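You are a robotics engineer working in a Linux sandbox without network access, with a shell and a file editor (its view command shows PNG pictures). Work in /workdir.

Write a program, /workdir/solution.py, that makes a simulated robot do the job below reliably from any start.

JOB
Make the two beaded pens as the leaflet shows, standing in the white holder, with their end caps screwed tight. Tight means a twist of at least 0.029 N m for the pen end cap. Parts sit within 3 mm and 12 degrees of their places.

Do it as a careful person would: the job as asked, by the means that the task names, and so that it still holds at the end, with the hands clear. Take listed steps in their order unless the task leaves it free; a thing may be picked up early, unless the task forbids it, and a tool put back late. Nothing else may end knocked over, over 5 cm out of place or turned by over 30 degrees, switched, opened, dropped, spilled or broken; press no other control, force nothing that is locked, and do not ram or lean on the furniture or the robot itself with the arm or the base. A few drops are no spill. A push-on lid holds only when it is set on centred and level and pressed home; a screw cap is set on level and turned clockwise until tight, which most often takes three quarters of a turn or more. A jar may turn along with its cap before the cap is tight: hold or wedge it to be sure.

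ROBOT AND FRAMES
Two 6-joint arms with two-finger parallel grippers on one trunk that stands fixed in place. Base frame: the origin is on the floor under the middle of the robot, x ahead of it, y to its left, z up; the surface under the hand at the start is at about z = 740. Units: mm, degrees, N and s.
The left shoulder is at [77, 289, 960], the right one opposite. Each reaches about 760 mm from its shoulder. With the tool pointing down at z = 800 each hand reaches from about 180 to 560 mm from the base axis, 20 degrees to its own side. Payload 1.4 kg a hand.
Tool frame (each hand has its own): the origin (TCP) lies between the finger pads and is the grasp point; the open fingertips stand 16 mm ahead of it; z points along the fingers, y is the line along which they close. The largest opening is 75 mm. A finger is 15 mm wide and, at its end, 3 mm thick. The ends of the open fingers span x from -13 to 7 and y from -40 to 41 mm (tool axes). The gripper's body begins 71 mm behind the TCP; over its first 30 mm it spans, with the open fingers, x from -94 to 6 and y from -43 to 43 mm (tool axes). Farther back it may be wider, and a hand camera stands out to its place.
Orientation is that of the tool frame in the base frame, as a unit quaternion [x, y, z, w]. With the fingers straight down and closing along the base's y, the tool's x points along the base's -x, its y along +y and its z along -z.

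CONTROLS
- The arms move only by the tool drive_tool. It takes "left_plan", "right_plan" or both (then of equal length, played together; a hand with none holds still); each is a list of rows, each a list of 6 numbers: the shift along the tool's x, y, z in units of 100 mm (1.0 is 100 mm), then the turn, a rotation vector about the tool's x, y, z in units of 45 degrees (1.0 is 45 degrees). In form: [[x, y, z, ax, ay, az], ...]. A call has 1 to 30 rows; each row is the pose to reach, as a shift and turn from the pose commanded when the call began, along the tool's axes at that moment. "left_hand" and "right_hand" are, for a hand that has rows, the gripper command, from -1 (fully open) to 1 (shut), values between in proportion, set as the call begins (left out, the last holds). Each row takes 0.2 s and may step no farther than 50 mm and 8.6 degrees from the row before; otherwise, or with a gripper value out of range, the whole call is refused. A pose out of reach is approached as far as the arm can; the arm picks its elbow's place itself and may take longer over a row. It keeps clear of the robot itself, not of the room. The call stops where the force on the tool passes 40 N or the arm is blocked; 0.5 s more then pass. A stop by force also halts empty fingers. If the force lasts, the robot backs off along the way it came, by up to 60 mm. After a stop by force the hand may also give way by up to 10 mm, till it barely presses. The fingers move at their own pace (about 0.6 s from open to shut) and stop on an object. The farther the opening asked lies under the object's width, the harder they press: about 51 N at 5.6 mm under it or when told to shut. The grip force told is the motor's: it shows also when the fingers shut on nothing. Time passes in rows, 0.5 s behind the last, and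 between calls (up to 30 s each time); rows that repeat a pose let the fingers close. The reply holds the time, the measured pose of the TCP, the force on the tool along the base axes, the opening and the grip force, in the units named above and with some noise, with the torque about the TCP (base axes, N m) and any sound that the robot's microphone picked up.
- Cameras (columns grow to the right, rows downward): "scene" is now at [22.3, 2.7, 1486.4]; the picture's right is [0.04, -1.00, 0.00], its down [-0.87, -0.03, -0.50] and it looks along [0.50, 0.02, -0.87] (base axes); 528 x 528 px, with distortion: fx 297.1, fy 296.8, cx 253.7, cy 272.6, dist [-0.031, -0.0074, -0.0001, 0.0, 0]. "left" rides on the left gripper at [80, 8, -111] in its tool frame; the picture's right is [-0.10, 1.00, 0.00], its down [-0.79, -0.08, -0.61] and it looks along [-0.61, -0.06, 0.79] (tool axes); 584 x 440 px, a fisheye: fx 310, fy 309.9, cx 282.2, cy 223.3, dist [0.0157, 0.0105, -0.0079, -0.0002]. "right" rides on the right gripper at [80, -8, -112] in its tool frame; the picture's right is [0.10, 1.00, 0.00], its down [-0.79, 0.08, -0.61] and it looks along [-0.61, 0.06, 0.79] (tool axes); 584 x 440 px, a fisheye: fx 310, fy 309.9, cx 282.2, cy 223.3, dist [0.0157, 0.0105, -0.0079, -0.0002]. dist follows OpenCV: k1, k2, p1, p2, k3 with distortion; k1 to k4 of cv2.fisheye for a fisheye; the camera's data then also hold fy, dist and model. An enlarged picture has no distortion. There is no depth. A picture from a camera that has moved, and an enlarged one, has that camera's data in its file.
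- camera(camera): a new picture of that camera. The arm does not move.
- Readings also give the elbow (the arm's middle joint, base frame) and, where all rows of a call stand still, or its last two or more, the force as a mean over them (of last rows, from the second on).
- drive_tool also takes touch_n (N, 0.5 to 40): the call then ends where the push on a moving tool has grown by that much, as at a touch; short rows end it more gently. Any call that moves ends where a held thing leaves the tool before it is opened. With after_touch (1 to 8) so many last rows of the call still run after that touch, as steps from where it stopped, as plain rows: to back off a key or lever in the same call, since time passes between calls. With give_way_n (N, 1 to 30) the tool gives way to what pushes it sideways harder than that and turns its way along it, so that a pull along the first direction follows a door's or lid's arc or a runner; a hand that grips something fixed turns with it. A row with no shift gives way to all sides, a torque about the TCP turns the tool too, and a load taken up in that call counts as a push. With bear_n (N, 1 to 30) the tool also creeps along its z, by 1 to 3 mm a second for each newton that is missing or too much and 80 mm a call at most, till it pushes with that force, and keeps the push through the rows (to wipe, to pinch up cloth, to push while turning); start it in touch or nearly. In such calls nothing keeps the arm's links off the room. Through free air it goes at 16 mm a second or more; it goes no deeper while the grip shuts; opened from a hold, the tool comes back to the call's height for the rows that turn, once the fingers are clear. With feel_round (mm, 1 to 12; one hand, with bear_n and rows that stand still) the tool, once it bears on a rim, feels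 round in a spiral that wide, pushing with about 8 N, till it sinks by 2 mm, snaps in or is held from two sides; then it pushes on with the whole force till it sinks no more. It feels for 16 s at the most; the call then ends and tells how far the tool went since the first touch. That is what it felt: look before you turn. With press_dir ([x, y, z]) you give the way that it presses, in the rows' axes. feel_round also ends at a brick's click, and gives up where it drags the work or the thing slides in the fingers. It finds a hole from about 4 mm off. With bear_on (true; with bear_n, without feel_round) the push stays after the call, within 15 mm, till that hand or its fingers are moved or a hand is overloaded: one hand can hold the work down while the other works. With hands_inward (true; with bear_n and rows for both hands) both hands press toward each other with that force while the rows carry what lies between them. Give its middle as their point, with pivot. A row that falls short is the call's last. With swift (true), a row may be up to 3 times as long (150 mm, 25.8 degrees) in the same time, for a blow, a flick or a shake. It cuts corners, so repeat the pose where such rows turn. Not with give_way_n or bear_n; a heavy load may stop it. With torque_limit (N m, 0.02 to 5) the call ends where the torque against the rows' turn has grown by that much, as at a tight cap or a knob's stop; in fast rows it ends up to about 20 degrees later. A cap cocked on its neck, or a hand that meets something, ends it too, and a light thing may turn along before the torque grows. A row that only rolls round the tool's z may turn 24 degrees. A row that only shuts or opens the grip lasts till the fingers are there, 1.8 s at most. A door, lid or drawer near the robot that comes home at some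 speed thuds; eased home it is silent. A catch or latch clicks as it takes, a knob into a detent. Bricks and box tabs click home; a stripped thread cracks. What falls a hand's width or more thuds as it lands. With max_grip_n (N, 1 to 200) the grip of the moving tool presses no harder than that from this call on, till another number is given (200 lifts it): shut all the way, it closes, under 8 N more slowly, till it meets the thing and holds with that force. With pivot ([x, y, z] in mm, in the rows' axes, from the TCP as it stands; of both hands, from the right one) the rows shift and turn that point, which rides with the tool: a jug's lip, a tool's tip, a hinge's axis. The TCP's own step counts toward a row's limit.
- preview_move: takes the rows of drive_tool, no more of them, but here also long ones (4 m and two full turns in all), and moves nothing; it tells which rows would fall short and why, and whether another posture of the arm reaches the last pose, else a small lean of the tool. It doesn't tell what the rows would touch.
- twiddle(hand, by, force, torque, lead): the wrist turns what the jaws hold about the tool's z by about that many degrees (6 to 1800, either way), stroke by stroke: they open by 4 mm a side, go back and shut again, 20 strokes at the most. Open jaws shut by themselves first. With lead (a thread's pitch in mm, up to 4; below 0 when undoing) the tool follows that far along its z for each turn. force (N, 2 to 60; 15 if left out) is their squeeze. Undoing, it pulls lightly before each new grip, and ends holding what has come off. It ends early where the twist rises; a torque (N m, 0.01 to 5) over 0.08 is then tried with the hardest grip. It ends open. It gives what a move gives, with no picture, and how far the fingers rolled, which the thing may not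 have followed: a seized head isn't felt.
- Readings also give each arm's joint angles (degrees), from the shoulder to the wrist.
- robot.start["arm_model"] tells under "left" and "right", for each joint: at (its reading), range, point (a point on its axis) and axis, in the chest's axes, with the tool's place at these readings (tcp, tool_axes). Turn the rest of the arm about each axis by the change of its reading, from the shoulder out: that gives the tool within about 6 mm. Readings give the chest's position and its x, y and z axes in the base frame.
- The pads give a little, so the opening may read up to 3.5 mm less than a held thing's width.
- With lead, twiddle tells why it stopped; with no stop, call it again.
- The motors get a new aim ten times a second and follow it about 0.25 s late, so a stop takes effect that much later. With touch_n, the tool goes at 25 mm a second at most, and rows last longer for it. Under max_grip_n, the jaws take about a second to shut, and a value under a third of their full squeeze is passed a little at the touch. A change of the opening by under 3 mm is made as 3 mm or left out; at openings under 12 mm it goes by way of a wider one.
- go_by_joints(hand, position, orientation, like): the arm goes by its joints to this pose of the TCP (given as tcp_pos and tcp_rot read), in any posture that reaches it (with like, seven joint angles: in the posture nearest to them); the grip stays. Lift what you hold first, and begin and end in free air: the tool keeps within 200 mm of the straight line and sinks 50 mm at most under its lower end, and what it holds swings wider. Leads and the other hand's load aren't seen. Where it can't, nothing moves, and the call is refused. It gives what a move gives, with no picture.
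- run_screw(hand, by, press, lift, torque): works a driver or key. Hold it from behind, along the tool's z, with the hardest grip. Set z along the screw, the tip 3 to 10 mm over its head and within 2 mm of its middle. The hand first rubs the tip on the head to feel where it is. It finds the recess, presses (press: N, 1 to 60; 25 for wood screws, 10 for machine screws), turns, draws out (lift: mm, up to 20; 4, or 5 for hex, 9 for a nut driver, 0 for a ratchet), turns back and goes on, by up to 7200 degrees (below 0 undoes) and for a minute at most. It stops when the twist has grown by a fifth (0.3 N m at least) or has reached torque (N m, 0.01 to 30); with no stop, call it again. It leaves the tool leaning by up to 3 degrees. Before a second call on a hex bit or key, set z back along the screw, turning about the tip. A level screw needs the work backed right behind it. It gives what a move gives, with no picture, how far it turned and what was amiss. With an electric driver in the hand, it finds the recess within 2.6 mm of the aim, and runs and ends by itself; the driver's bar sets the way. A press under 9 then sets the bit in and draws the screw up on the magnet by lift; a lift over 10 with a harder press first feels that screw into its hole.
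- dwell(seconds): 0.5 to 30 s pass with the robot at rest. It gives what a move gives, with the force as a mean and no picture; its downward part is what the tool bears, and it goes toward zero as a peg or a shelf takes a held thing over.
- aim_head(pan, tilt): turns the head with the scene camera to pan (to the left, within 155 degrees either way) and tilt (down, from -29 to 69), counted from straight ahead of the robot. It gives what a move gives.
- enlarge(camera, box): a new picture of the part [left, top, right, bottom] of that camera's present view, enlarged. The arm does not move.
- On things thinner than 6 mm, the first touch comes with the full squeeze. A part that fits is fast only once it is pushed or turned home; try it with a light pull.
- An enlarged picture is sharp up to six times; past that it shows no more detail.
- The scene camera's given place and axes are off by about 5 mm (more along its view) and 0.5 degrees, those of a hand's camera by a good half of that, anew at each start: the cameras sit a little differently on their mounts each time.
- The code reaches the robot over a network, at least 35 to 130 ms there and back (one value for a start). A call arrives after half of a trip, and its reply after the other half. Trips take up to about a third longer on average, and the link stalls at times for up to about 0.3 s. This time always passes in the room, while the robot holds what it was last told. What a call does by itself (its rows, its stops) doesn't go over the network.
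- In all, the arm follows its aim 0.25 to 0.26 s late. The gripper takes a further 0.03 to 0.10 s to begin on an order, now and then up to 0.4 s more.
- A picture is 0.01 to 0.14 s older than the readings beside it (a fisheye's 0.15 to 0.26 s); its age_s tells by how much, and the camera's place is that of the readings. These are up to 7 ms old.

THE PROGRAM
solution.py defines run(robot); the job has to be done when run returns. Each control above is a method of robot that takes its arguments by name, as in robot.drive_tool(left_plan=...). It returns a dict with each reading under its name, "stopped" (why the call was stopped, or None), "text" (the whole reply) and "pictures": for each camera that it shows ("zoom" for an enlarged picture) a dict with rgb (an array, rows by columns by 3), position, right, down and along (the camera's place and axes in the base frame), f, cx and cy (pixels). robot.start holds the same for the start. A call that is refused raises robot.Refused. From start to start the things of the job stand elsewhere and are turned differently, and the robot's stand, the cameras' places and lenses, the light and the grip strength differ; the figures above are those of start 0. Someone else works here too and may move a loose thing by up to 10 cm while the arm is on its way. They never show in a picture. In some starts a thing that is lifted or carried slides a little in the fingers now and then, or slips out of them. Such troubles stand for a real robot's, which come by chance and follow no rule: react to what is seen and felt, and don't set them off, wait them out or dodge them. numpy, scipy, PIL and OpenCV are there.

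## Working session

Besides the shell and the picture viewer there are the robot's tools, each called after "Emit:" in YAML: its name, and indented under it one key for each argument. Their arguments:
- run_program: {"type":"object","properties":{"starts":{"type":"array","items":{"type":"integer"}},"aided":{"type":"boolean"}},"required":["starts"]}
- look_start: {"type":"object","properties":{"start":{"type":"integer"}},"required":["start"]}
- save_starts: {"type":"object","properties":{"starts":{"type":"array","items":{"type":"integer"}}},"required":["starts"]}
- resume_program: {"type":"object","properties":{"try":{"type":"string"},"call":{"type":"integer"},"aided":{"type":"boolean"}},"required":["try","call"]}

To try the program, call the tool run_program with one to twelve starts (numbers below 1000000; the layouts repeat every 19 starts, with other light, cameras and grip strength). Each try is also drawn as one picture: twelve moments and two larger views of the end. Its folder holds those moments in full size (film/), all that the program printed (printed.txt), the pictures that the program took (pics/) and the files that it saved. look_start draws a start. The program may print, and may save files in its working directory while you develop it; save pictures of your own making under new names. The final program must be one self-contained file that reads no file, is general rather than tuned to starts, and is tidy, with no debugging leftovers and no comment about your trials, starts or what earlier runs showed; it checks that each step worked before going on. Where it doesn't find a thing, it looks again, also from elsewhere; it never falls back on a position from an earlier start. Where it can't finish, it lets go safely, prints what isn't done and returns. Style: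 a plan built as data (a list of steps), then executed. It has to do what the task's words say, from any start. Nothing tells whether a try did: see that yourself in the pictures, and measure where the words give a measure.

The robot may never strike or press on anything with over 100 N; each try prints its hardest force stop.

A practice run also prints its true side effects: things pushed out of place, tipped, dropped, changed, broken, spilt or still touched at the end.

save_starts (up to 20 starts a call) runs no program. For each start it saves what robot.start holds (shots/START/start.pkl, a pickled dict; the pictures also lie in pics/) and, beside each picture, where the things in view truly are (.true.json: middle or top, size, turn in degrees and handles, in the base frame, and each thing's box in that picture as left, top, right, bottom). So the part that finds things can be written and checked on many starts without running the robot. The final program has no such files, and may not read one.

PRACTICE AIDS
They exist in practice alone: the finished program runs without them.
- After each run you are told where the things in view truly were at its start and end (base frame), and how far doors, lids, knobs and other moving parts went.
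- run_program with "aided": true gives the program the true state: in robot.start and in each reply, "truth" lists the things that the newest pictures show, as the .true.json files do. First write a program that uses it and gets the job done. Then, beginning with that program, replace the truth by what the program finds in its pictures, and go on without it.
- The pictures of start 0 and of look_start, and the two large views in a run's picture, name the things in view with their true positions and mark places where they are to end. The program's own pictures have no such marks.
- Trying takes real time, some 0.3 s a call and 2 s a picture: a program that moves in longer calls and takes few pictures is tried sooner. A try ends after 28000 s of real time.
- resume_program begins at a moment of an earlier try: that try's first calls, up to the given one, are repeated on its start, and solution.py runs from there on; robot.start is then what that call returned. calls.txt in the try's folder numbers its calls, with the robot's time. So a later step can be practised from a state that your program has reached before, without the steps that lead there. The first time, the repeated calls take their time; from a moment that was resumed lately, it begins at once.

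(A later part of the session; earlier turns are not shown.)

```bash
cd /workdir; ls; wc -l src/*.py; cat src/p1_geometry.py src/p2_models.py
```

```text
dev
pics
runs
shots
solution.py
src
start0
  138 src/p1_geometry.py
  113 src/p2_models.py
  199 src/p3_vision.py
  254 src/p4_belief.py
  217 src/p5_motion.py
  207 src/p6_postures.py
  146 src/p7_search.py
  499 src/p8_skills.py
   50 src/p9_plan.py
 1823 total
import contextlib
import copy
import functools
import itertools
from dataclasses import dataclass

import cv2
import numpy as np
from scipy.ndimage import gaussian_filter1d
from scipy.spatial import ConvexHull
from scipy.spatial.distance import cdist
from scipy.spatial.transform import Rotation

# ---------------------------------------------------------------- geometry (mm, degrees)

UP = np.array([0.0, 0.0, 1.0])


def turn(x=0.0, y=0.0, z=0.0):
    """The rotation matrix of a rotation vector."""
    return cv2.Rodrigues(np.radians(np.array([x, y, z], float)))[0]


def frame(pos=(0, 0, 0), rot=None):
    pose = np.eye(4)
    pose[:3, 3] = pos
    if rot is not None:
        pose[:3, :3] = rot
    return pose


def inverse(pose):
    return frame(-pose[:3, 3] @ pose[:3, :3], pose[:3, :3].T)


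def twist(six):
    """A pose from a shift and a rotation vector."""
    return frame(six[:3], turn(*six[3:]))


def untwist(pose):
    return np.r_[pose[:3, 3], Rotation.from_matrix(pose[:3, :3]).as_rotvec(degrees=True)]


def swivel(point, rotation):
    """The motion that turns by a rotation vector about a point."""
    rot = turn(*rotation)
    return frame(point - rot @ point, rot)


def carry(pose, points):
    return np.asarray(points, float) @ pose[:3, :3].T + pose[:3, 3]


def unit(v):
    return v / (np.linalg.norm(v, axis=-1, keepdims=True) + 1e-12)


def heading(v):
    return np.degrees(np.arctan2(v[1], v[0]))


def wrap(angle, period=360):
    return (angle + period / 2) % period - period / 2


def aligning(a, b):
    """The smallest rotation that takes direction a to direction b."""
    axis = np.cross(unit(a), unit(b))
    return turn(*unit(axis) * np.degrees(np.arctan2(np.linalg.norm(axis), unit(a) @ unit(b))))


def stance(yaw, tilt):
    """A tool orientation: fingers down, then leaning by tilt toward the heading yaw."""
    return turn(z=yaw) @ turn(y=-tilt) @ np.diag([-1.0, 1.0, -1.0])


class Solid:
    """A convex body, with the paint by which it shows in a picture."""

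    def __init__(self, points, paint=None):
        points = np.asarray(points, float)
        hull = ConvexHull(points)
        self.points = points[hull.vertices]
        self.planes = np.unique(hull.equations.round(5), axis=0)
        self.middle = (points.min(0) + points.max(0)) / 2
        self.radius = np.linalg.norm(points - self.middle, axis=1).max()
        self.paint = paint

    def placed(self, pose):
        """The same body in other axes."""
        other = copy.copy(self)
        other.points, other.middle = carry(pose, self.points), carry(pose, self.middle)
        other.planes = self.planes @ inverse(pose)
        return other

    def distance(self, points):
        """How far the points lie outside it, at least."""
        return (points @ self.planes[:, :3].T + self.planes[:, 3]).max(1)

    def rim(self, eye, step):
        """Points on the outline as seen from the eye, and the outward directions there."""
        ahead = -self.planes[np.argmax(self.planes @ np.r_[eye, 1]), :3]
        side = unit(np.cross(ahead, [0.31, 0.57, 0.76]))
        rays = self.points - eye
        flat = rays @ np.c_[side, np.cross(ahead, side)] / (rays @ ahead)[:, None]
        ring = self.points[cv2.convexHull(np.float32(flat * 1000), returnPoints=False)[:, 0]]
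        edges = np.roll(ring, -1, axis=0) - ring
        normals = unit(np.cross(ring - eye, edges))
        normals *= np.sign(((ring - self.points.mean(0)) * normals).sum(1))[:, None]
        ends = np.cumsum(np.linalg.norm(edges, axis=1))
        along = np.arange(step / 2, ends[-1], step)
        k = np.searchsorted(ends, along)
        return ring[k] + edges[k] - unit(edges[k]) * (ends[k] - along)[:, None], normals[k]

    def covers(self, eye, points, margin=0.0, behind=False):
        """Which points it hides from the eye; with behind, also those in front of it."""
        hit = np.zeros(len(points), bool)
        rays = points - eye
        near = np.linalg.norm(np.cross(unit(rays), self.middle - eye), axis=1) < self.radius + margin
        gap = self.planes @ np.r_[eye, 1] - margin
        rate = rays[near] @ self.planes[:, :3].T
        cut = -gap / np.where(rate == 0, 1e-12, rate)
        enter = np.where(rate < 0, cut, 0).max(1)
        leave = np.where(rate >= 0, cut, 9.0 if behind else 1.0).min(1)
        hit[near] = enter < np.minimum(leave, 9.0 if behind else 1.0)
        return hit


def block(xs, ys, zs, paint=None):
    return Solid(list(itertools.product(xs, ys, zs)), paint)


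def lathe(profile, paint=None, sides=24, spin=0.0, at=(0, 0)):
    """A body of revolution about z from (radius, height) pairs."""
    angles = np.radians(spin + np.arange(sides) * 360 / sides)
    return Solid([(at[0] + r * np.cos(a), at[1] + r * np.sin(a), z)
                  for r, z in profile for a in angles], paint)


# ---------------------------------------------------------------- what the things look like

TABLE = 740.0
PINS = [(x, y) for y in (-30, 30) for x in (-55, 0, 55)]
SEAT = 22.0         # a part's foot over the table, on its pin
HOLDER_TOP = 40.0
HOLES = (40.0, -40.0)
HOLE_FLOOR = 6.0
BARREL_TOP = 80.0   # along a pen, from its tip
ROD_TOP = 152.0
BARREL_WIDTH, ROD_WIDTH = 12.0, 2.1
CAP_SEAT = 147.0    # a cap's foot when it rests on the thread


def slab(x, y, height, paint):
    """A block of which only the top face is looked for."""
    return [block((-x, x), (-y, y), (height - 0.05, height), paint), block((-x, x), (-y, y), (0, height - 0.1))]


def round_bead(paint):
    return [lathe([(np.sqrt(7.5 ** 2 - z * z), 7 + z) for z in 7 * np.sin(np.linspace(-1.4, 1.4, 13))], paint)]


def faceted_bead(paint, sides):
    return [lathe([(4.5, 0), (8.2, 4.1), (8.2, 9.9), (4.5, 14)], paint, sides, spin=90 + 180 / sides)]


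def five_armed_bead(paint, arm, spin, height):
    """A flat, bevelled bead on a tube; arm holds the corners of one arm, pointing up from the middle."""
    corners = np.array([(x * k, y, z * k) for x, z in arm
                        for y, k in ((-4.8, 0.72), (-1.9, 1), (1.9, 1), (4.8, 0.72))])
    arms = [Solid(corners @ turn(y=spin + 72 * k).T + [0, 0, height], paint) for k in range(5)]
    return arms + [lathe([(3.45, 0), (3.45, 24)], "metal")]


STAR_ARM = [(0, -1), (3.6, 4.95), (0, 12.2), (-3.6, 4.95)]
PETAL = [(4.85 * np.cos(a), 7.15 + 4.85 * np.sin(a)) for a in np.arange(12) * np.pi / 6] + [(0, -1)]
CAP = [lathe([(5.6, 0), (6, 0.5), (6, 8), (5.2, 10.8), (3.2, 12.8), (0.5, 13.5)], "metal")]
CAPS = ("left cap", "right cap")


@dataclass
class Part:
    solids: list
    height: float
    width: float        # between the pads
    hold: float         # the height at which it is held
    faces: int = 0      # flat faces round it, which the pads have to meet; one of them looks along its y
    spin: float = 0.0   # its turn on the board

    def across(self, grasp):
        """Its width between the pads of a tool at this pose in its axes."""
        return 22.5 if self.faces == 2 and abs(grasp[0, 1]) > 0.7 else self.width


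PARTS = {
    "white round": Part(round_bead("metal"), 14, 15, 7),
    "pink round": Part(round_bead("pink"), 14, 15, 7),
    "purple round": Part(round_bead("purple"), 14, 15, 7),
    "green round": Part(round_bead("green"), 14, 15, 7),
    "beige faceted": Part(faceted_bead("metal", 6), 14, 15.5, 7, 6),
    "orange faceted": Part(faceted_bead("orange", 8), 14, 15.5, 7, 8, 22.5),
    "blue star": Part(five_armed_bead("blue", STAR_ARM, 0, 11.3), 24, 8, 11, 2),
    "yellow flower": Part(five_armed_bead("yellow", PETAL, -90, 12), 24, 8, 11, 2),
    **dict.fromkeys(CAPS, Part(CAP, 13.5, 12, 6.5)),
    "spare heart": Part([block((-11, 11), (-4, 4), (0, 24))], 24, 8, 12),
    "spare cube": Part([block((-6, 6), (-6, 6), (0, 12))], 12, 12, 6),
}
BOARDS = {  # what stands on each pin
    "left board": ["green round", "left cap", "yellow flower", "spare cube", "white round", "orange faceted"],
    "right board": ["blue star", "spare heart", "beige faceted", "pink round", "right cap", "purple round"],
}
FURNITURE = [*BOARDS, "rest", "holder"]
BOARD = slab(80, 55, 15, "wood") + [lathe([(4, 15), (4, SEAT)], at=pin, sides=8) for pin in PINS]
REST = slab(75, 40, 6, "wood") + [block((x - 3, x + 3), (-36, 36), (6, 18)) for x in (-55, 0)]
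PENS_AT_REST = {name: frame((-73, y, 24), turn(y=90)) for name, y in (("pink pen", -22), ("teal pen", 22))}
HOLDER = slab(75, 35, HOLDER_TOP, "white") + [lathe([(9, HOLDER_TOP + 0.1), (9, HOLDER_TOP + 0.15)], "dark",
                                                    at=(x, 0)) for x in HOLES]


def pen(paint):
    return [lathe([(0.9, 0), (3.3, 4), (5.9, 12)], "metal"), lathe([(6, 12), (6, 76)], paint),
            lathe([(6, 76), (6, 79.4), (5.4, BARREL_TOP)], "metal"),
            lathe([(1.05, BARREL_TOP), (1.05, ROD_TOP - 7)], "metal", sides=12),
            lathe([(1.05, ROD_TOP - 7.5), (1.05, ROD_TOP - 1.1), (0.3, ROD_TOP)], "metal", sides=12)]


SHAPES = {**dict.fromkeys(BOARDS, BOARD), "rest": REST, "holder": HOLDER,
          **{name: pen(name.split()[0]) for name in PENS_AT_REST},
          **{name: part.solids for name, part in PARTS.items()}}
SEATS = {  # on what each pen and part is at first, and its pose there
    **{name: (board, frame((*pin, SEAT), turn(z=PARTS[name].spin)))
       for board, names in BOARDS.items() for name, pin in zip(names, PINS)},
    **{name: ("rest", pose) for name, pose in PENS_AT_REST.items()},
}

GRASP = np.array([1.5, 0.0, 11.0])  # where a thing sits between the pads, in the tool's axes
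FINGER = [(16, -4.8, 5.8, 1.9), (15, -5.6, 6.6, 2.3), (4, -16.2, 7.2, 3.8), (-12.3, -26, 8, 5.9),
          (-40, -54, 8, 17.3), (-57, -92, 8, 25), (-71, -94, 8, 30)]  # z, x from, x to, thickness


@functools.lru_cache(maxsize=64)
def fingers(opening, paint=None):
    """Both fingers and the gripper's body, in the tool's axes."""
    solids = [block((-94, 8), (-43, 43), (-101, -71))]
    for side in (-1, 1):
        rings = np.array([[(x, side * (opening / 2 + y), z) for x in (x0, x1) for y in (0, thick)]
                          for z, x0, x1, thick in FINGER])
        solids += [Solid(np.vstack(rings[:4]), paint), Solid(np.vstack([rings[3] + 0.5 * UP, rings[4]]), paint),
                   Solid(np.vstack([rings[4] + 0.5 * UP, *rings[5:]]))]
    return solids
```

```bash
cd /workdir; cat src/p3_vision.py src/p4_belief.py
```

```text
# ---------------------------------------------------------------- pictures

HUES = {  # paint: hue, its spread, least saturation
    "wood": (37, 16, 0.12), "pink": (333, 22, 0.18), "teal": (175, 17, 0.35),
    "purple": (277, 24, 0.3), "blue": (216, 18, 0.33), "green": (135, 28, 0.3),
    "yellow": (46, 16, 0.62), "orange": (14, 12, 0.55), "red": (0, 13, 0.55),
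}


def sample(image, px):
    """The image's values at pixel places of shape (rows, columns, 2)."""
    return cv2.remap(image, np.float32(px), None, cv2.INTER_LINEAR, borderMode=cv2.BORDER_REPLICATE)


class View:
    """A picture with its lens. Points are given in the camera's axes."""

    def __init__(self, camera, picture):
        self.camera = camera
        self.rgb = np.float32(picture["rgb"]) / 255
        self.size = np.array(self.rgb.shape[1::-1])
        axes = np.c_[picture["right"], picture["down"], picture["along"]]
        self.read_pose = frame(picture["position"], Rotation.from_matrix(axes).as_matrix())
        self.focal = np.array([picture["f"], picture.get("fy", picture["f"])])
        self.centre = np.array([picture["cx"], picture["cy"]])
        self.lens, self.dist = picture.get("model"), picture.get("dist")
        self.hsv = cv2.cvtColor(cv2.GaussianBlur(self.rgb, (0, 0), 0.7), cv2.COLOR_RGB2HSV)
        self.maps = {}
        slopes = np.gradient(cv2.GaussianBlur(self.rgb, (0, 0), 1), axis=(0, 1))
        self.grain = np.clip(np.median(np.linalg.norm(slopes, axis=(0, 3))), 0.002, 0.007)

    def pixels(self, points):
        r = np.hypot(points[..., 0], points[..., 1]) + 1e-9
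        angle, k = np.arctan2(r, points[..., 2]), self.dist
        if self.lens == "fisheye":
            q = np.minimum(angle, 1.3) ** 2
            bent = angle * (1 + q * (k[0] + q * (k[1] + q * (k[2] + q * k[3]))))
        else:
            bent = np.tan(np.minimum(angle, 1.5))
            if self.lens:
                q = np.minimum(bent, 1.6) ** 2
                bent = bent * (1 + q * (k[0] + q * k[1]))
        return self.centre + self.focal * points[..., :2] * (bent / r)[..., None]

    def shows(self, px, border=4):
        return ((px > border) & (px < self.size - 1 - border)).all(-1)

    def likeness(self, paint):
        """How much each pixel looks like the paint, 0 to 1; all colours for a plain outline."""
        if paint not in self.maps:
            hue, sat, val = np.moveaxis(self.hsv, 2, 0)
            if paint in HUES:
                middle, spread, least = HUES[paint]
                like = (np.clip(2 - 1.5 * np.abs(wrap(hue - middle)) / spread, 0, 1)
                        * np.clip((sat - least) / 0.14 + 0.3, 0, 1) * np.clip(val / 0.08 - 0.7, 0, 1))
                if paint == "wood":
                    like = like * np.clip(1.6 * val - 0.2, 0, 2)
            elif paint == "white":
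                like = np.clip(2.2 * self.rgb.min(2) - 0.4, 0, 2)
            elif paint == "dark":
                like = np.clip(1.3 - 2.6 * self.rgb.min(2), -1, 2)
            elif paint == "black":
                like = np.clip(1.5 - 4 * val, 0, 1)
            elif paint == "edge":
                slopes = np.gradient(cv2.GaussianBlur(np.sqrt(self.rgb), (0, 0), 1), axis=(0, 1))
                like = cv2.GaussianBlur(np.tanh(np.linalg.norm(slopes, axis=(0, 3)) / 0.04), (0, 0), 2.5)
            else:
                like = self.rgb
            self.maps[paint] = np.float32(like)
        return self.maps[paint]

    def contrast(self, paint, px, normals, width):
        """How much outlines at these places look like the paint's edge, up to 1."""
        key = (paint, width)
        if key not in self.maps:
            self.maps[key] = cv2.GaussianBlur(self.likeness(paint), (0, 0), width * 0.6)
        step = sample(self.maps[key], px - width * normals) - sample(self.maps[key], px + width * normals)
        if step.ndim == 3:
            return 0.7 * np.tanh(np.abs(step).sum(2) / 0.35) * self.shows(px, 0)
        return np.tanh(1.5 * step) * self.shows(px, 0)

    def edges(self, paint, px, normals, reach):
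        """For each outline point, how far out the picture's edge lies, and how clear it is."""
        offsets = np.arange(-reach - 2, reach + 2.1, 0.5)
        across = px[:, None] + offsets[None, :, None] * normals[:, None]
        sideways = (normals[:, ::-1] * [1, -1])[:, None]

        def slope(image):
            strip = np.mean([sample(image, across + s * sideways) for s in (-1.5, 0, 1.5)], axis=0)
            return 2 * gaussian_filter1d(strip, 1.8, axis=1, order=1, mode="nearest")

        steep = np.linalg.norm(slope(self.rgb), axis=2)
        merit = np.sqrt(steep)
        if self.likeness(paint).ndim == 2:
            merit = merit * (0.3 + np.clip(-8 * slope(self.likeness(paint)), -0.25, 0.7))
        peak = (steep >= np.roll(steep, 1, 1)) & (steep >= np.roll(steep, -1, 1)) & (np.abs(offsets) <= reach)
        merit = merit * peak * np.exp(-0.5 * (offsets / reach) ** 2)
        row, k = np.arange(len(px)), np.clip(merit.argmax(1), 1, len(offsets) - 2)
        before, top, after = steep[row, k - 1], steep[row, k], steep[row, k + 1]
        shift = np.clip(0.5 * (before - after) / np.minimum(before - 2 * top + after, -1e-9), -1, 1)
        clear = np.minimum((merit[row, k] - 0.04) / 0.1, top / self.grain / 4 - 0.5)
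        return offsets[k] + 0.5 * shift, np.clip(clear, 0, 1)


class Outline:
    """The part of a model's outline that a view should show."""

    def __init__(self, view, pose, solids, screens):
        """pose: the model in the camera's axes; screens: what may hide it, in the camera's axes."""
        self.view = view
        eye = inverse(pose)[:3, 3]
        points, outward, paints = [np.zeros((0, 3))], [np.zeros((0, 3))], []
        for solid in (s for s in solids if s.paint):
            mm_per_px = np.linalg.norm(solid.middle - eye) / view.focal[0]
            rim, out = solid.rim(eye, max(2 * mm_per_px, solid.radius ** 0.7 / 5))
            keep = view.shows(view.pixels(carry(pose, rim)))
            for other in solids:
                if other is not solid:
                    keep &= ~other.covers(eye, rim, -0.1, behind=other.paint == solid.paint)
            points.append(rim[keep])
            outward.append(out[keep])
            paints += [solid.paint] * keep.sum()
        points, outward = np.vstack(points), np.vstack(outward)
        keep = np.ones(len(points), bool)
        for solid in screens:
            keep &= ~solid.covers(np.zeros(3), carry(pose, points), 0.6)
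        self.points, self.outward = points[keep], outward[keep]
        paints = np.array(paints)[keep]
        self.groups = [(paint, paints == paint) for paint in np.unique(paints)]

    def trace(self, pose):
        """Its pixels, their outward normals and how they move with the model's pose."""
        def pixels(points):
            return self.view.pixels(carry(pose, points))

        px = pixels(self.points)
        along = np.cross(self.outward, self.points - inverse(pose)[:3, 3])
        normals = unit(pixels(self.points + 0.05 * unit(along)) - px)[:, ::-1] * [1, -1]
        normals *= np.sign(((pixels(self.points + 0.05 * self.outward) - px) * normals).sum(1))[:, None]
        moves = [(pixels(carry(twist(0.02 * e), self.points)) - px) / 0.02 for e in np.eye(6)]
        return px, normals, np.stack(moves, axis=2)


def search(outline, pose, root, rng, painted):
    """The deviation from the expected pose, within root's spread, that suits the paints or the plain edges best."""
    view, best, spread = outline.view, np.zeros((1, 6)), 1.4
    for count in (2400, 1200, 900, 600, 600, 600, 600):
        px, normals, moves = outline.trace(pose @ twist(root @ best[0]))
        moves = moves @ root
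        scatter = spread * np.sqrt((np.einsum("nij,ni->nj", moves, normals) ** 2).sum(1).mean())
        width = next((w for w in (12, 8, 5, 3, 2) if w < scatter / 3.5), 1.4)
        guesses = best[rng.integers(len(best), size=count)] + spread * rng.standard_normal((count, 6))
        guesses[:len(best)] = best
        score = np.zeros(count)
        for paint, members in outline.groups:
            every = np.flatnonzero(members)[::1 + len(px) // 110]
            places = px[every] + ((guesses - best[0]) @ moves[every].reshape(-1, 6).T).reshape(count, -1, 2)
            score += view.contrast(paint if painted else None, places, normals[every], width).mean(1) * members.mean()
        best = guesses[np.argsort(0.004 * (guesses ** 2).sum(1) - score)[:24]]
        if scatter < 1.5:
            break
        spread *= 0.45
    return root @ best[0]


def register(view, pose, cov, solids, screens, rng, painted=True):
    """Fit a model to a view, from an expected pose in the camera's axes and its covariance.

    Returns the deviation, the information that the view adds, and the share of the outline found.
    """
    delta = np.zeros(6)
    for reach in (None, 4.0, 2.5, 2.0):
        outline = Outline(view, pose @ twist(delta), solids, screens)
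        if len(outline.points) < 10:
            return delta, np.zeros((6, 6)), 0.0
        if reach is None:
            delta = search(outline, pose, np.linalg.cholesky(cov), rng, painted)
            continue
        px, normals, moves = outline.trace(pose @ twist(delta))
        moves = np.einsum("nij,ni->nj", moves, normals)
        gaps, clear = np.zeros((2, len(px)))
        px_per_mm = view.focal[0] / np.linalg.norm(carry(pose, outline.points), axis=1).mean()
        slack = 0.5 + 0.1 * px_per_mm
        for paint, members in outline.groups:
            gaps[members], clear[members] = view.edges(paint, px[members], normals[members], reach * max(1, slack))
        swell = np.array([members * (0.25 + 0.07 * px_per_mm) for _, members in outline.groups]).T
        step, misfit = np.zeros(6), gaps / slack
        for _ in range(6):
            weight = np.diag(clear / (1 + misfit ** 2) / slack ** 2 * 2 / np.sqrt(len(px)))
            bias = np.linalg.solve(np.eye(swell.shape[1]) + swell.T @ weight @ swell, swell.T @ weight)
            weight = weight - weight @ swell @ bias  # each paint's outline may be a little too wide or narrow
            info = moves.T @ weight @ moves
            step = np.linalg.solve(np.eye(6) + cov @ info, cov @ (moves.T @ weight @ gaps) - delta)
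            misfit = gaps - moves @ step
            misfit = (misfit - swell @ bias @ misfit) / slack
        delta = untwist(twist(delta) @ twist(step))
    return delta, info, np.mean((np.abs(misfit) < 1.5) * np.minimum(1, 2 * clear))


# ---------------------------------------------------------------- where everything is

SHOULDERS = {"left": np.array([60.0, 300.0]), "right": np.array([60.0, -300.0])}
OTHER = {"left": "right", "right": "left"}
JOINTS = [0, 1, 3, 4, 5, 6]  # the entries of the joint readings that belong to real joints
PLAY = np.array([1.2, 1.2, 1.2, 0.6, 0.6, 0.6])  # of a tool's pose, beyond its joints' zero errors
ON_TABLE = (6, 6, 0.02, 0.02, 0.02, 2)
ON_PIN = (0.25, 0.25, 0.1, 0.5, 0.5, 2)
ON_REST = (0.2, 0.5, 1.5, 0.4, 0.2, 0.01)
IN_HOLE = (0.2, 0.2, 0.3, 0.8, 0.8, 0.01)
NUDGE = (0.9, 0.9, 0.9, 0.3, 0.3, 0.3)
FOUND = 0.42  # the share of its outline by which a thing counts as seen


def joint_angles(hand, pose):
    """The six joint angles for a tool pose, or None where it is out of reach."""
    side = 1 if hand == "left" else -1
    wrist = carry(pose, (-44, 0, -166.3))
    reach = wrist[:2] - SHOULDERS[hand]
    m = turn(z=-heading(reach)) @ pose[:3, :3] @ stance(0, 0).T
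    pitch, lean, roll = np.arctan2(m[0, 2], m[2, 2]), np.arcsin(-m[1, 2]), np.arctan2(m[1, 0], m[1, 1])
    out, up = np.hypot(*reach) + 74 * np.sin(pitch) - 20, wrist[2] + 74 * np.cos(pitch) - 960
    upper, fore = 264.0, np.hypot(245, 60)
    cosine = (out ** 2 + up ** 2 - upper ** 2 - fore ** 2) / (2 * upper * fore)
    if abs(cosine) > 1:
        return None
    bend = np.arccos(cosine)
    shoulder = np.arctan2(out, up) - np.arctan2(fore * np.sin(bend), upper + fore * cosine)
    elbow = bend + np.arctan2(60, 245)
    angles = np.degrees([shoulder, elbow, np.pi + pitch - shoulder - elbow, np.pi / 2 + side * lean, side * roll])
    return np.r_[-side * heading(reach), angles]


@dataclass
class Thing:
    parent: str | None
    seat: np.ndarray  # its pose in its parent's axes, before correction
    solids: list


class World:
    """A Kalman filter over the poses of things and cameras and over the arms' errors."""

    def __init__(self, start):
        self.state, self.cov, self.slots = np.zeros(0), np.zeros((0, 0)), {}
        self.things, self.read_pose, self.axes, self.opening = {}, {}, {}, {}
        self.arm_model = start["arm_model"]
        self.chest = np.array(start["chest position"])
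        self.rng = np.random.default_rng(0)
        self.setbacks = []  # tool poses in which the step at hand has gone wrong
        for hand in SHOULDERS:
            self.reset(hand + " joints", (1.2, 1.0, 1.0, 2.0, 2.2, 5.0), (0, -0.8, 1.0, 0, 0, 0))
            self.reset(hand, PLAY)
        self.take_readings(start)
        for camera in ("scene", "left", "right"):
            pose = View(camera, start["pictures"][camera]).read_pose
            if camera == "scene":
                self.put("scene camera", None, pose, (4, 4, 7, 0.45, 0.45, 0.45), [])
            else:
                mount = inverse(self.read_pose[camera]) @ pose
                self.put(camera + " camera", camera, mount, (2.5, 2.5, 4, 0.3, 0.3, 0.3), [])

    def reset(self, key, sigma, mean=0.0):
        if key not in self.slots:
            self.slots[key] = len(self.state) + np.arange(6)
            self.state, self.cov = np.r_[self.state, np.zeros(6)], np.pad(self.cov, (0, 6))
        self.loosen(key, sigma, keep=0)
        self.state[self.slots[key]] = mean

    def loosen(self, key, sigma, keep=1.0):
        """Admit that this pose may have changed by about sigma."""
        slot = self.slots[key]
        self.state[slot] *= keep
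        self.cov[slot] *= keep
        self.cov[:, slot] *= keep
        self.cov[slot, slot] += np.square(sigma)

    def put(self, name, parent, seat, sigma, solids=None):
        self.things[name] = Thing(parent, seat, self.things[name].solids if solids is None else solids)
        self.reset(name, sigma)

    def lose(self, name, point):
        """Until it is found again, a thing is kept out of the way, on the floor under the point where it was."""
        self.put(name, None, frame(point * [1, 1, 0]), np.zeros(6))

    def lost(self, name):
        return self.point(name)[2] < TABLE / 2

    def pinch(self, name, hand, height, faces=0):
        """The fingers have shut on a thing at this height, which centres it and sets it square to the pads."""
        held = inverse(self.pose(hand)) @ self.pose(name)
        middle, axis = carry(held, height * UP) * [1, 0, 1], unit(held[:3, 2] * [1, 0, 1])
        square = np.c_[np.cross([0, 1, 0], axis), [0, 1, 0], axis]
        rot = max((square @ turn(z=spin) for spin in range(0, 360, 90 if faces == 2 else 360)),
                  key=lambda option: option[:, 1] @ held[:3, 1])
        self.put(name, hand, frame(middle - height * axis, rot), np.zeros(6))
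        self.shake(name, 0.7, 2)
        self.loosen(name, (0, 0.35, 0, 0.7, 0, 0.7))

    def shake(self, name, shift, angle):
        """Admit that a held thing may have slid and turned between the pads."""
        slot, tool = self.slots[name], inverse(self.pose(name)) @ self.pose(self.things[name].parent)
        x, y, z = tool[:3, :3].T
        ways = np.array([np.r_[shift * x, 0, 0, 0], np.r_[shift * z, 0, 0, 0],
                         angle * np.r_[np.radians(np.cross(carry(tool, GRASP), y)), y]])
        self.cov[np.ix_(slot, slot)] += ways.T @ ways

    def doubt(self, name):
        """Admit that a thing is not quite where it was believed to be."""
        if self.things[name].parent in SHOULDERS:
            self.shake(name, 3, 7)
        elif name in FURNITURE:
            self.loosen(name, (2, 2, 0, 0, 0, 1))
        elif self.things[name].parent == "holder":
            self.loosen(name, (0.3, 0.3, 0.3, 1, 1, 0))
        else:
            self.loosen(name, (2, 2, 2, 1, 1, 1))

    def take_readings(self, reply):
        for hand in SHOULDERS:
            rot = Rotation.from_quat(reply[hand + "_tcp_rot"]).as_matrix()
            self.take_pose(hand, frame(reply[hand + "_tcp_pos"], rot))
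            self.opening[hand] = reply[hand + "_gripper_width"]
            self.axes[hand] = self.joint_axes(hand, np.take(reply[hand + "_joint angles"], JOINTS))

    def take_pose(self, hand, pose):
        if hand in self.read_pose:
            step = untwist(inverse(self.read_pose[hand]) @ pose)
            keep = np.exp(-np.linalg.norm(step[:3]) / 80 - np.linalg.norm(step[3:]) / 30)
            self.loosen(hand, PLAY * np.sqrt(1 - keep ** 2), keep)
        self.read_pose[hand] = pose

    def joint_axes(self, hand, angles):
        """A point and the direction of each joint's axis at these readings."""
        model, link, axes = self.arm_model[hand], np.eye(4), []
        for k, angle in zip(JOINTS, angles):
            point, axis = self.chest + model["point"][k], unit(np.array(model["axis"][k]))
            axes.append((carry(link, point), link[:3, :3] @ axis))
            link = link @ swivel(point, axis * (angle - model["at"][k]))
        return axes

    def actual(self, hand, read_pose, axes, state):
        """Where the tool truly is at a reading, with the joints' axes as they lie then."""
        pose = read_pose @ twist(state[self.slots[hand]])
        for (point, axis), error in list(zip(axes, state[self.slots[hand + " joints"]]))[::-1]:
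            pose = swivel(point, axis * error) @ pose
        return pose

    def reading_for(self, hand, target):
        """What the arm will read when its tool is truly at the target."""
        pose = target @ inverse(self.pose(hand)) @ self.read_pose[hand]
        for _ in range(3):
            angles = joint_angles(hand, pose)
            if angles is not None:
                pose = target @ inverse(self.actual(hand, pose, self.joint_axes(hand, angles), self.state)) @ pose
        return pose

    def pose(self, name, state=None):
        state = self.state if state is None else state
        if name in SHOULDERS:
            return self.actual(name, self.read_pose[name], self.axes[name], state)
        thing = self.things[name]
        pose = self.pose(thing.parent, state) @ thing.seat if thing.parent else thing.seat
        return pose @ twist(state[self.slots[name]])

    def point(self, name, local=(0, 0, 0)):
        return carry(self.pose(name), local)

    def borne(self, name):
        """The things that a hand holds or a pen bears, from the lowest up."""
        return sorted((other for other, thing in self.things.items() if thing.parent == name and thing.solids),
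                      key=lambda other: self.things[other].seat[2, 3])

    def lineage(self, name):
        if name in SHOULDERS:
            return [name, name + " joints"]
        return [name] + self.lineage(self.things[name].parent) if name else []

    def relation(self, camera, name, state):
        """A thing's pose in a camera's axes, and how that changes with the state."""
        def relative(values):
            return inverse(self.pose(camera, values)) @ self.pose(name, values)

        pose, gain = relative(state), np.zeros((6, len(state)))
        back = inverse(pose)
        for key in set(self.lineage(camera)) ^ set(self.lineage(name)):
            for k in self.slots[key]:
                nudged = state.copy()
                nudged[k] += 0.01
                change = back @ relative(nudged)
                gain[:, k] = np.r_[change[:3, 3], np.degrees([change[2, 1], change[0, 2], change[1, 0]])] / 0.01
        return pose, gain

    def solids(self, name):
        return fingers(self.opening[name], "black") if name in SHOULDERS else self.things[name].solids

    def bodies(self, names, base):
        """The solids of these things, in the axes of another or of the room."""
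        back = inverse(self.pose(base)) if base else np.eye(4)
        return [solid.placed(place) for name in names for place in [back @ self.pose(name)]
                for solid in self.solids(name)]

    def fit(self, view, name, least=FOUND):
        """Find a thing in a view near where it is expected, and learn from it. Tells if it is there.

        The boards and the rest are fitted together with what they bear, and so is a pen that isn't found by itself.
        """
        camera, everything = view.camera + " camera", [*self.things, *SHOULDERS]
        whole = [other for other in self.things if name in self.lineage(other)]
        pose, gain = self.relation(camera, name, self.state)
        wide = 1.5 * gain @ self.cov @ gain.T + np.diag(np.square(NUDGE))

        def match(names, painted=True):
            screens = self.bodies([other for other in everything if other not in names], camera)
            return register(view, pose, wide, self.bodies(names, name), screens, self.rng, painted)

        delta, info, found = match(whole if name in (*BOARDS, "rest") else [name])
        if found < least and name in PENS_AT_REST and len(whole) > 1:
            delta, info, found = match(whole)
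        if found < 0.7 and name in PARTS:  # shade may hide a paint
            plain = match([name], painted=False)
            if plain[2] > max(0.7, found + 0.15):
                delta, info, found = plain
        if found < least:
            return False
        evidence = (pose @ twist(delta), info, np.linalg.solve(wide, delta))
        state, cov, surprise = self.weigh(camera, name, *evidence)
        if surprise > 25:
            for key in set(self.lineage(camera)) ^ set(self.lineage(name)):
                if key in SHOULDERS or key == name:
                    self.loosen(key, NUDGE)
            state, cov, _ = self.weigh(camera, name, *evidence)
        self.state, self.cov = state, cov
        return True

    def weigh(self, camera, name, seen, info, pull):
        """The state and covariance after seeing a thing at a pose, and how unlikely that was."""
        state = self.state
        for _ in range(3):
            pose, gain = self.relation(camera, name, state)
            spread = self.cov @ gain.T
            cov = gain @ spread
            miss = untwist(inverse(seen) @ pose) + gain @ (self.state - state)
            step = np.linalg.solve(np.eye(6) + info @ cov, pull - info @ miss)
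            state = self.state + spread @ step
        miss = miss + cov @ step
        left = self.cov - spread @ np.linalg.solve(np.eye(6) + info @ cov, info) @ spread.T
        return state, (left + left.T) / 2, step @ cov @ step + miss @ info @ miss

    def seat(self, name):
        """Enter a pen as lying on the rest, or a part as standing on its pin."""
        self.put(name, *SEATS[name], ON_PIN if name in PARTS else ON_REST, SHAPES[name])
```

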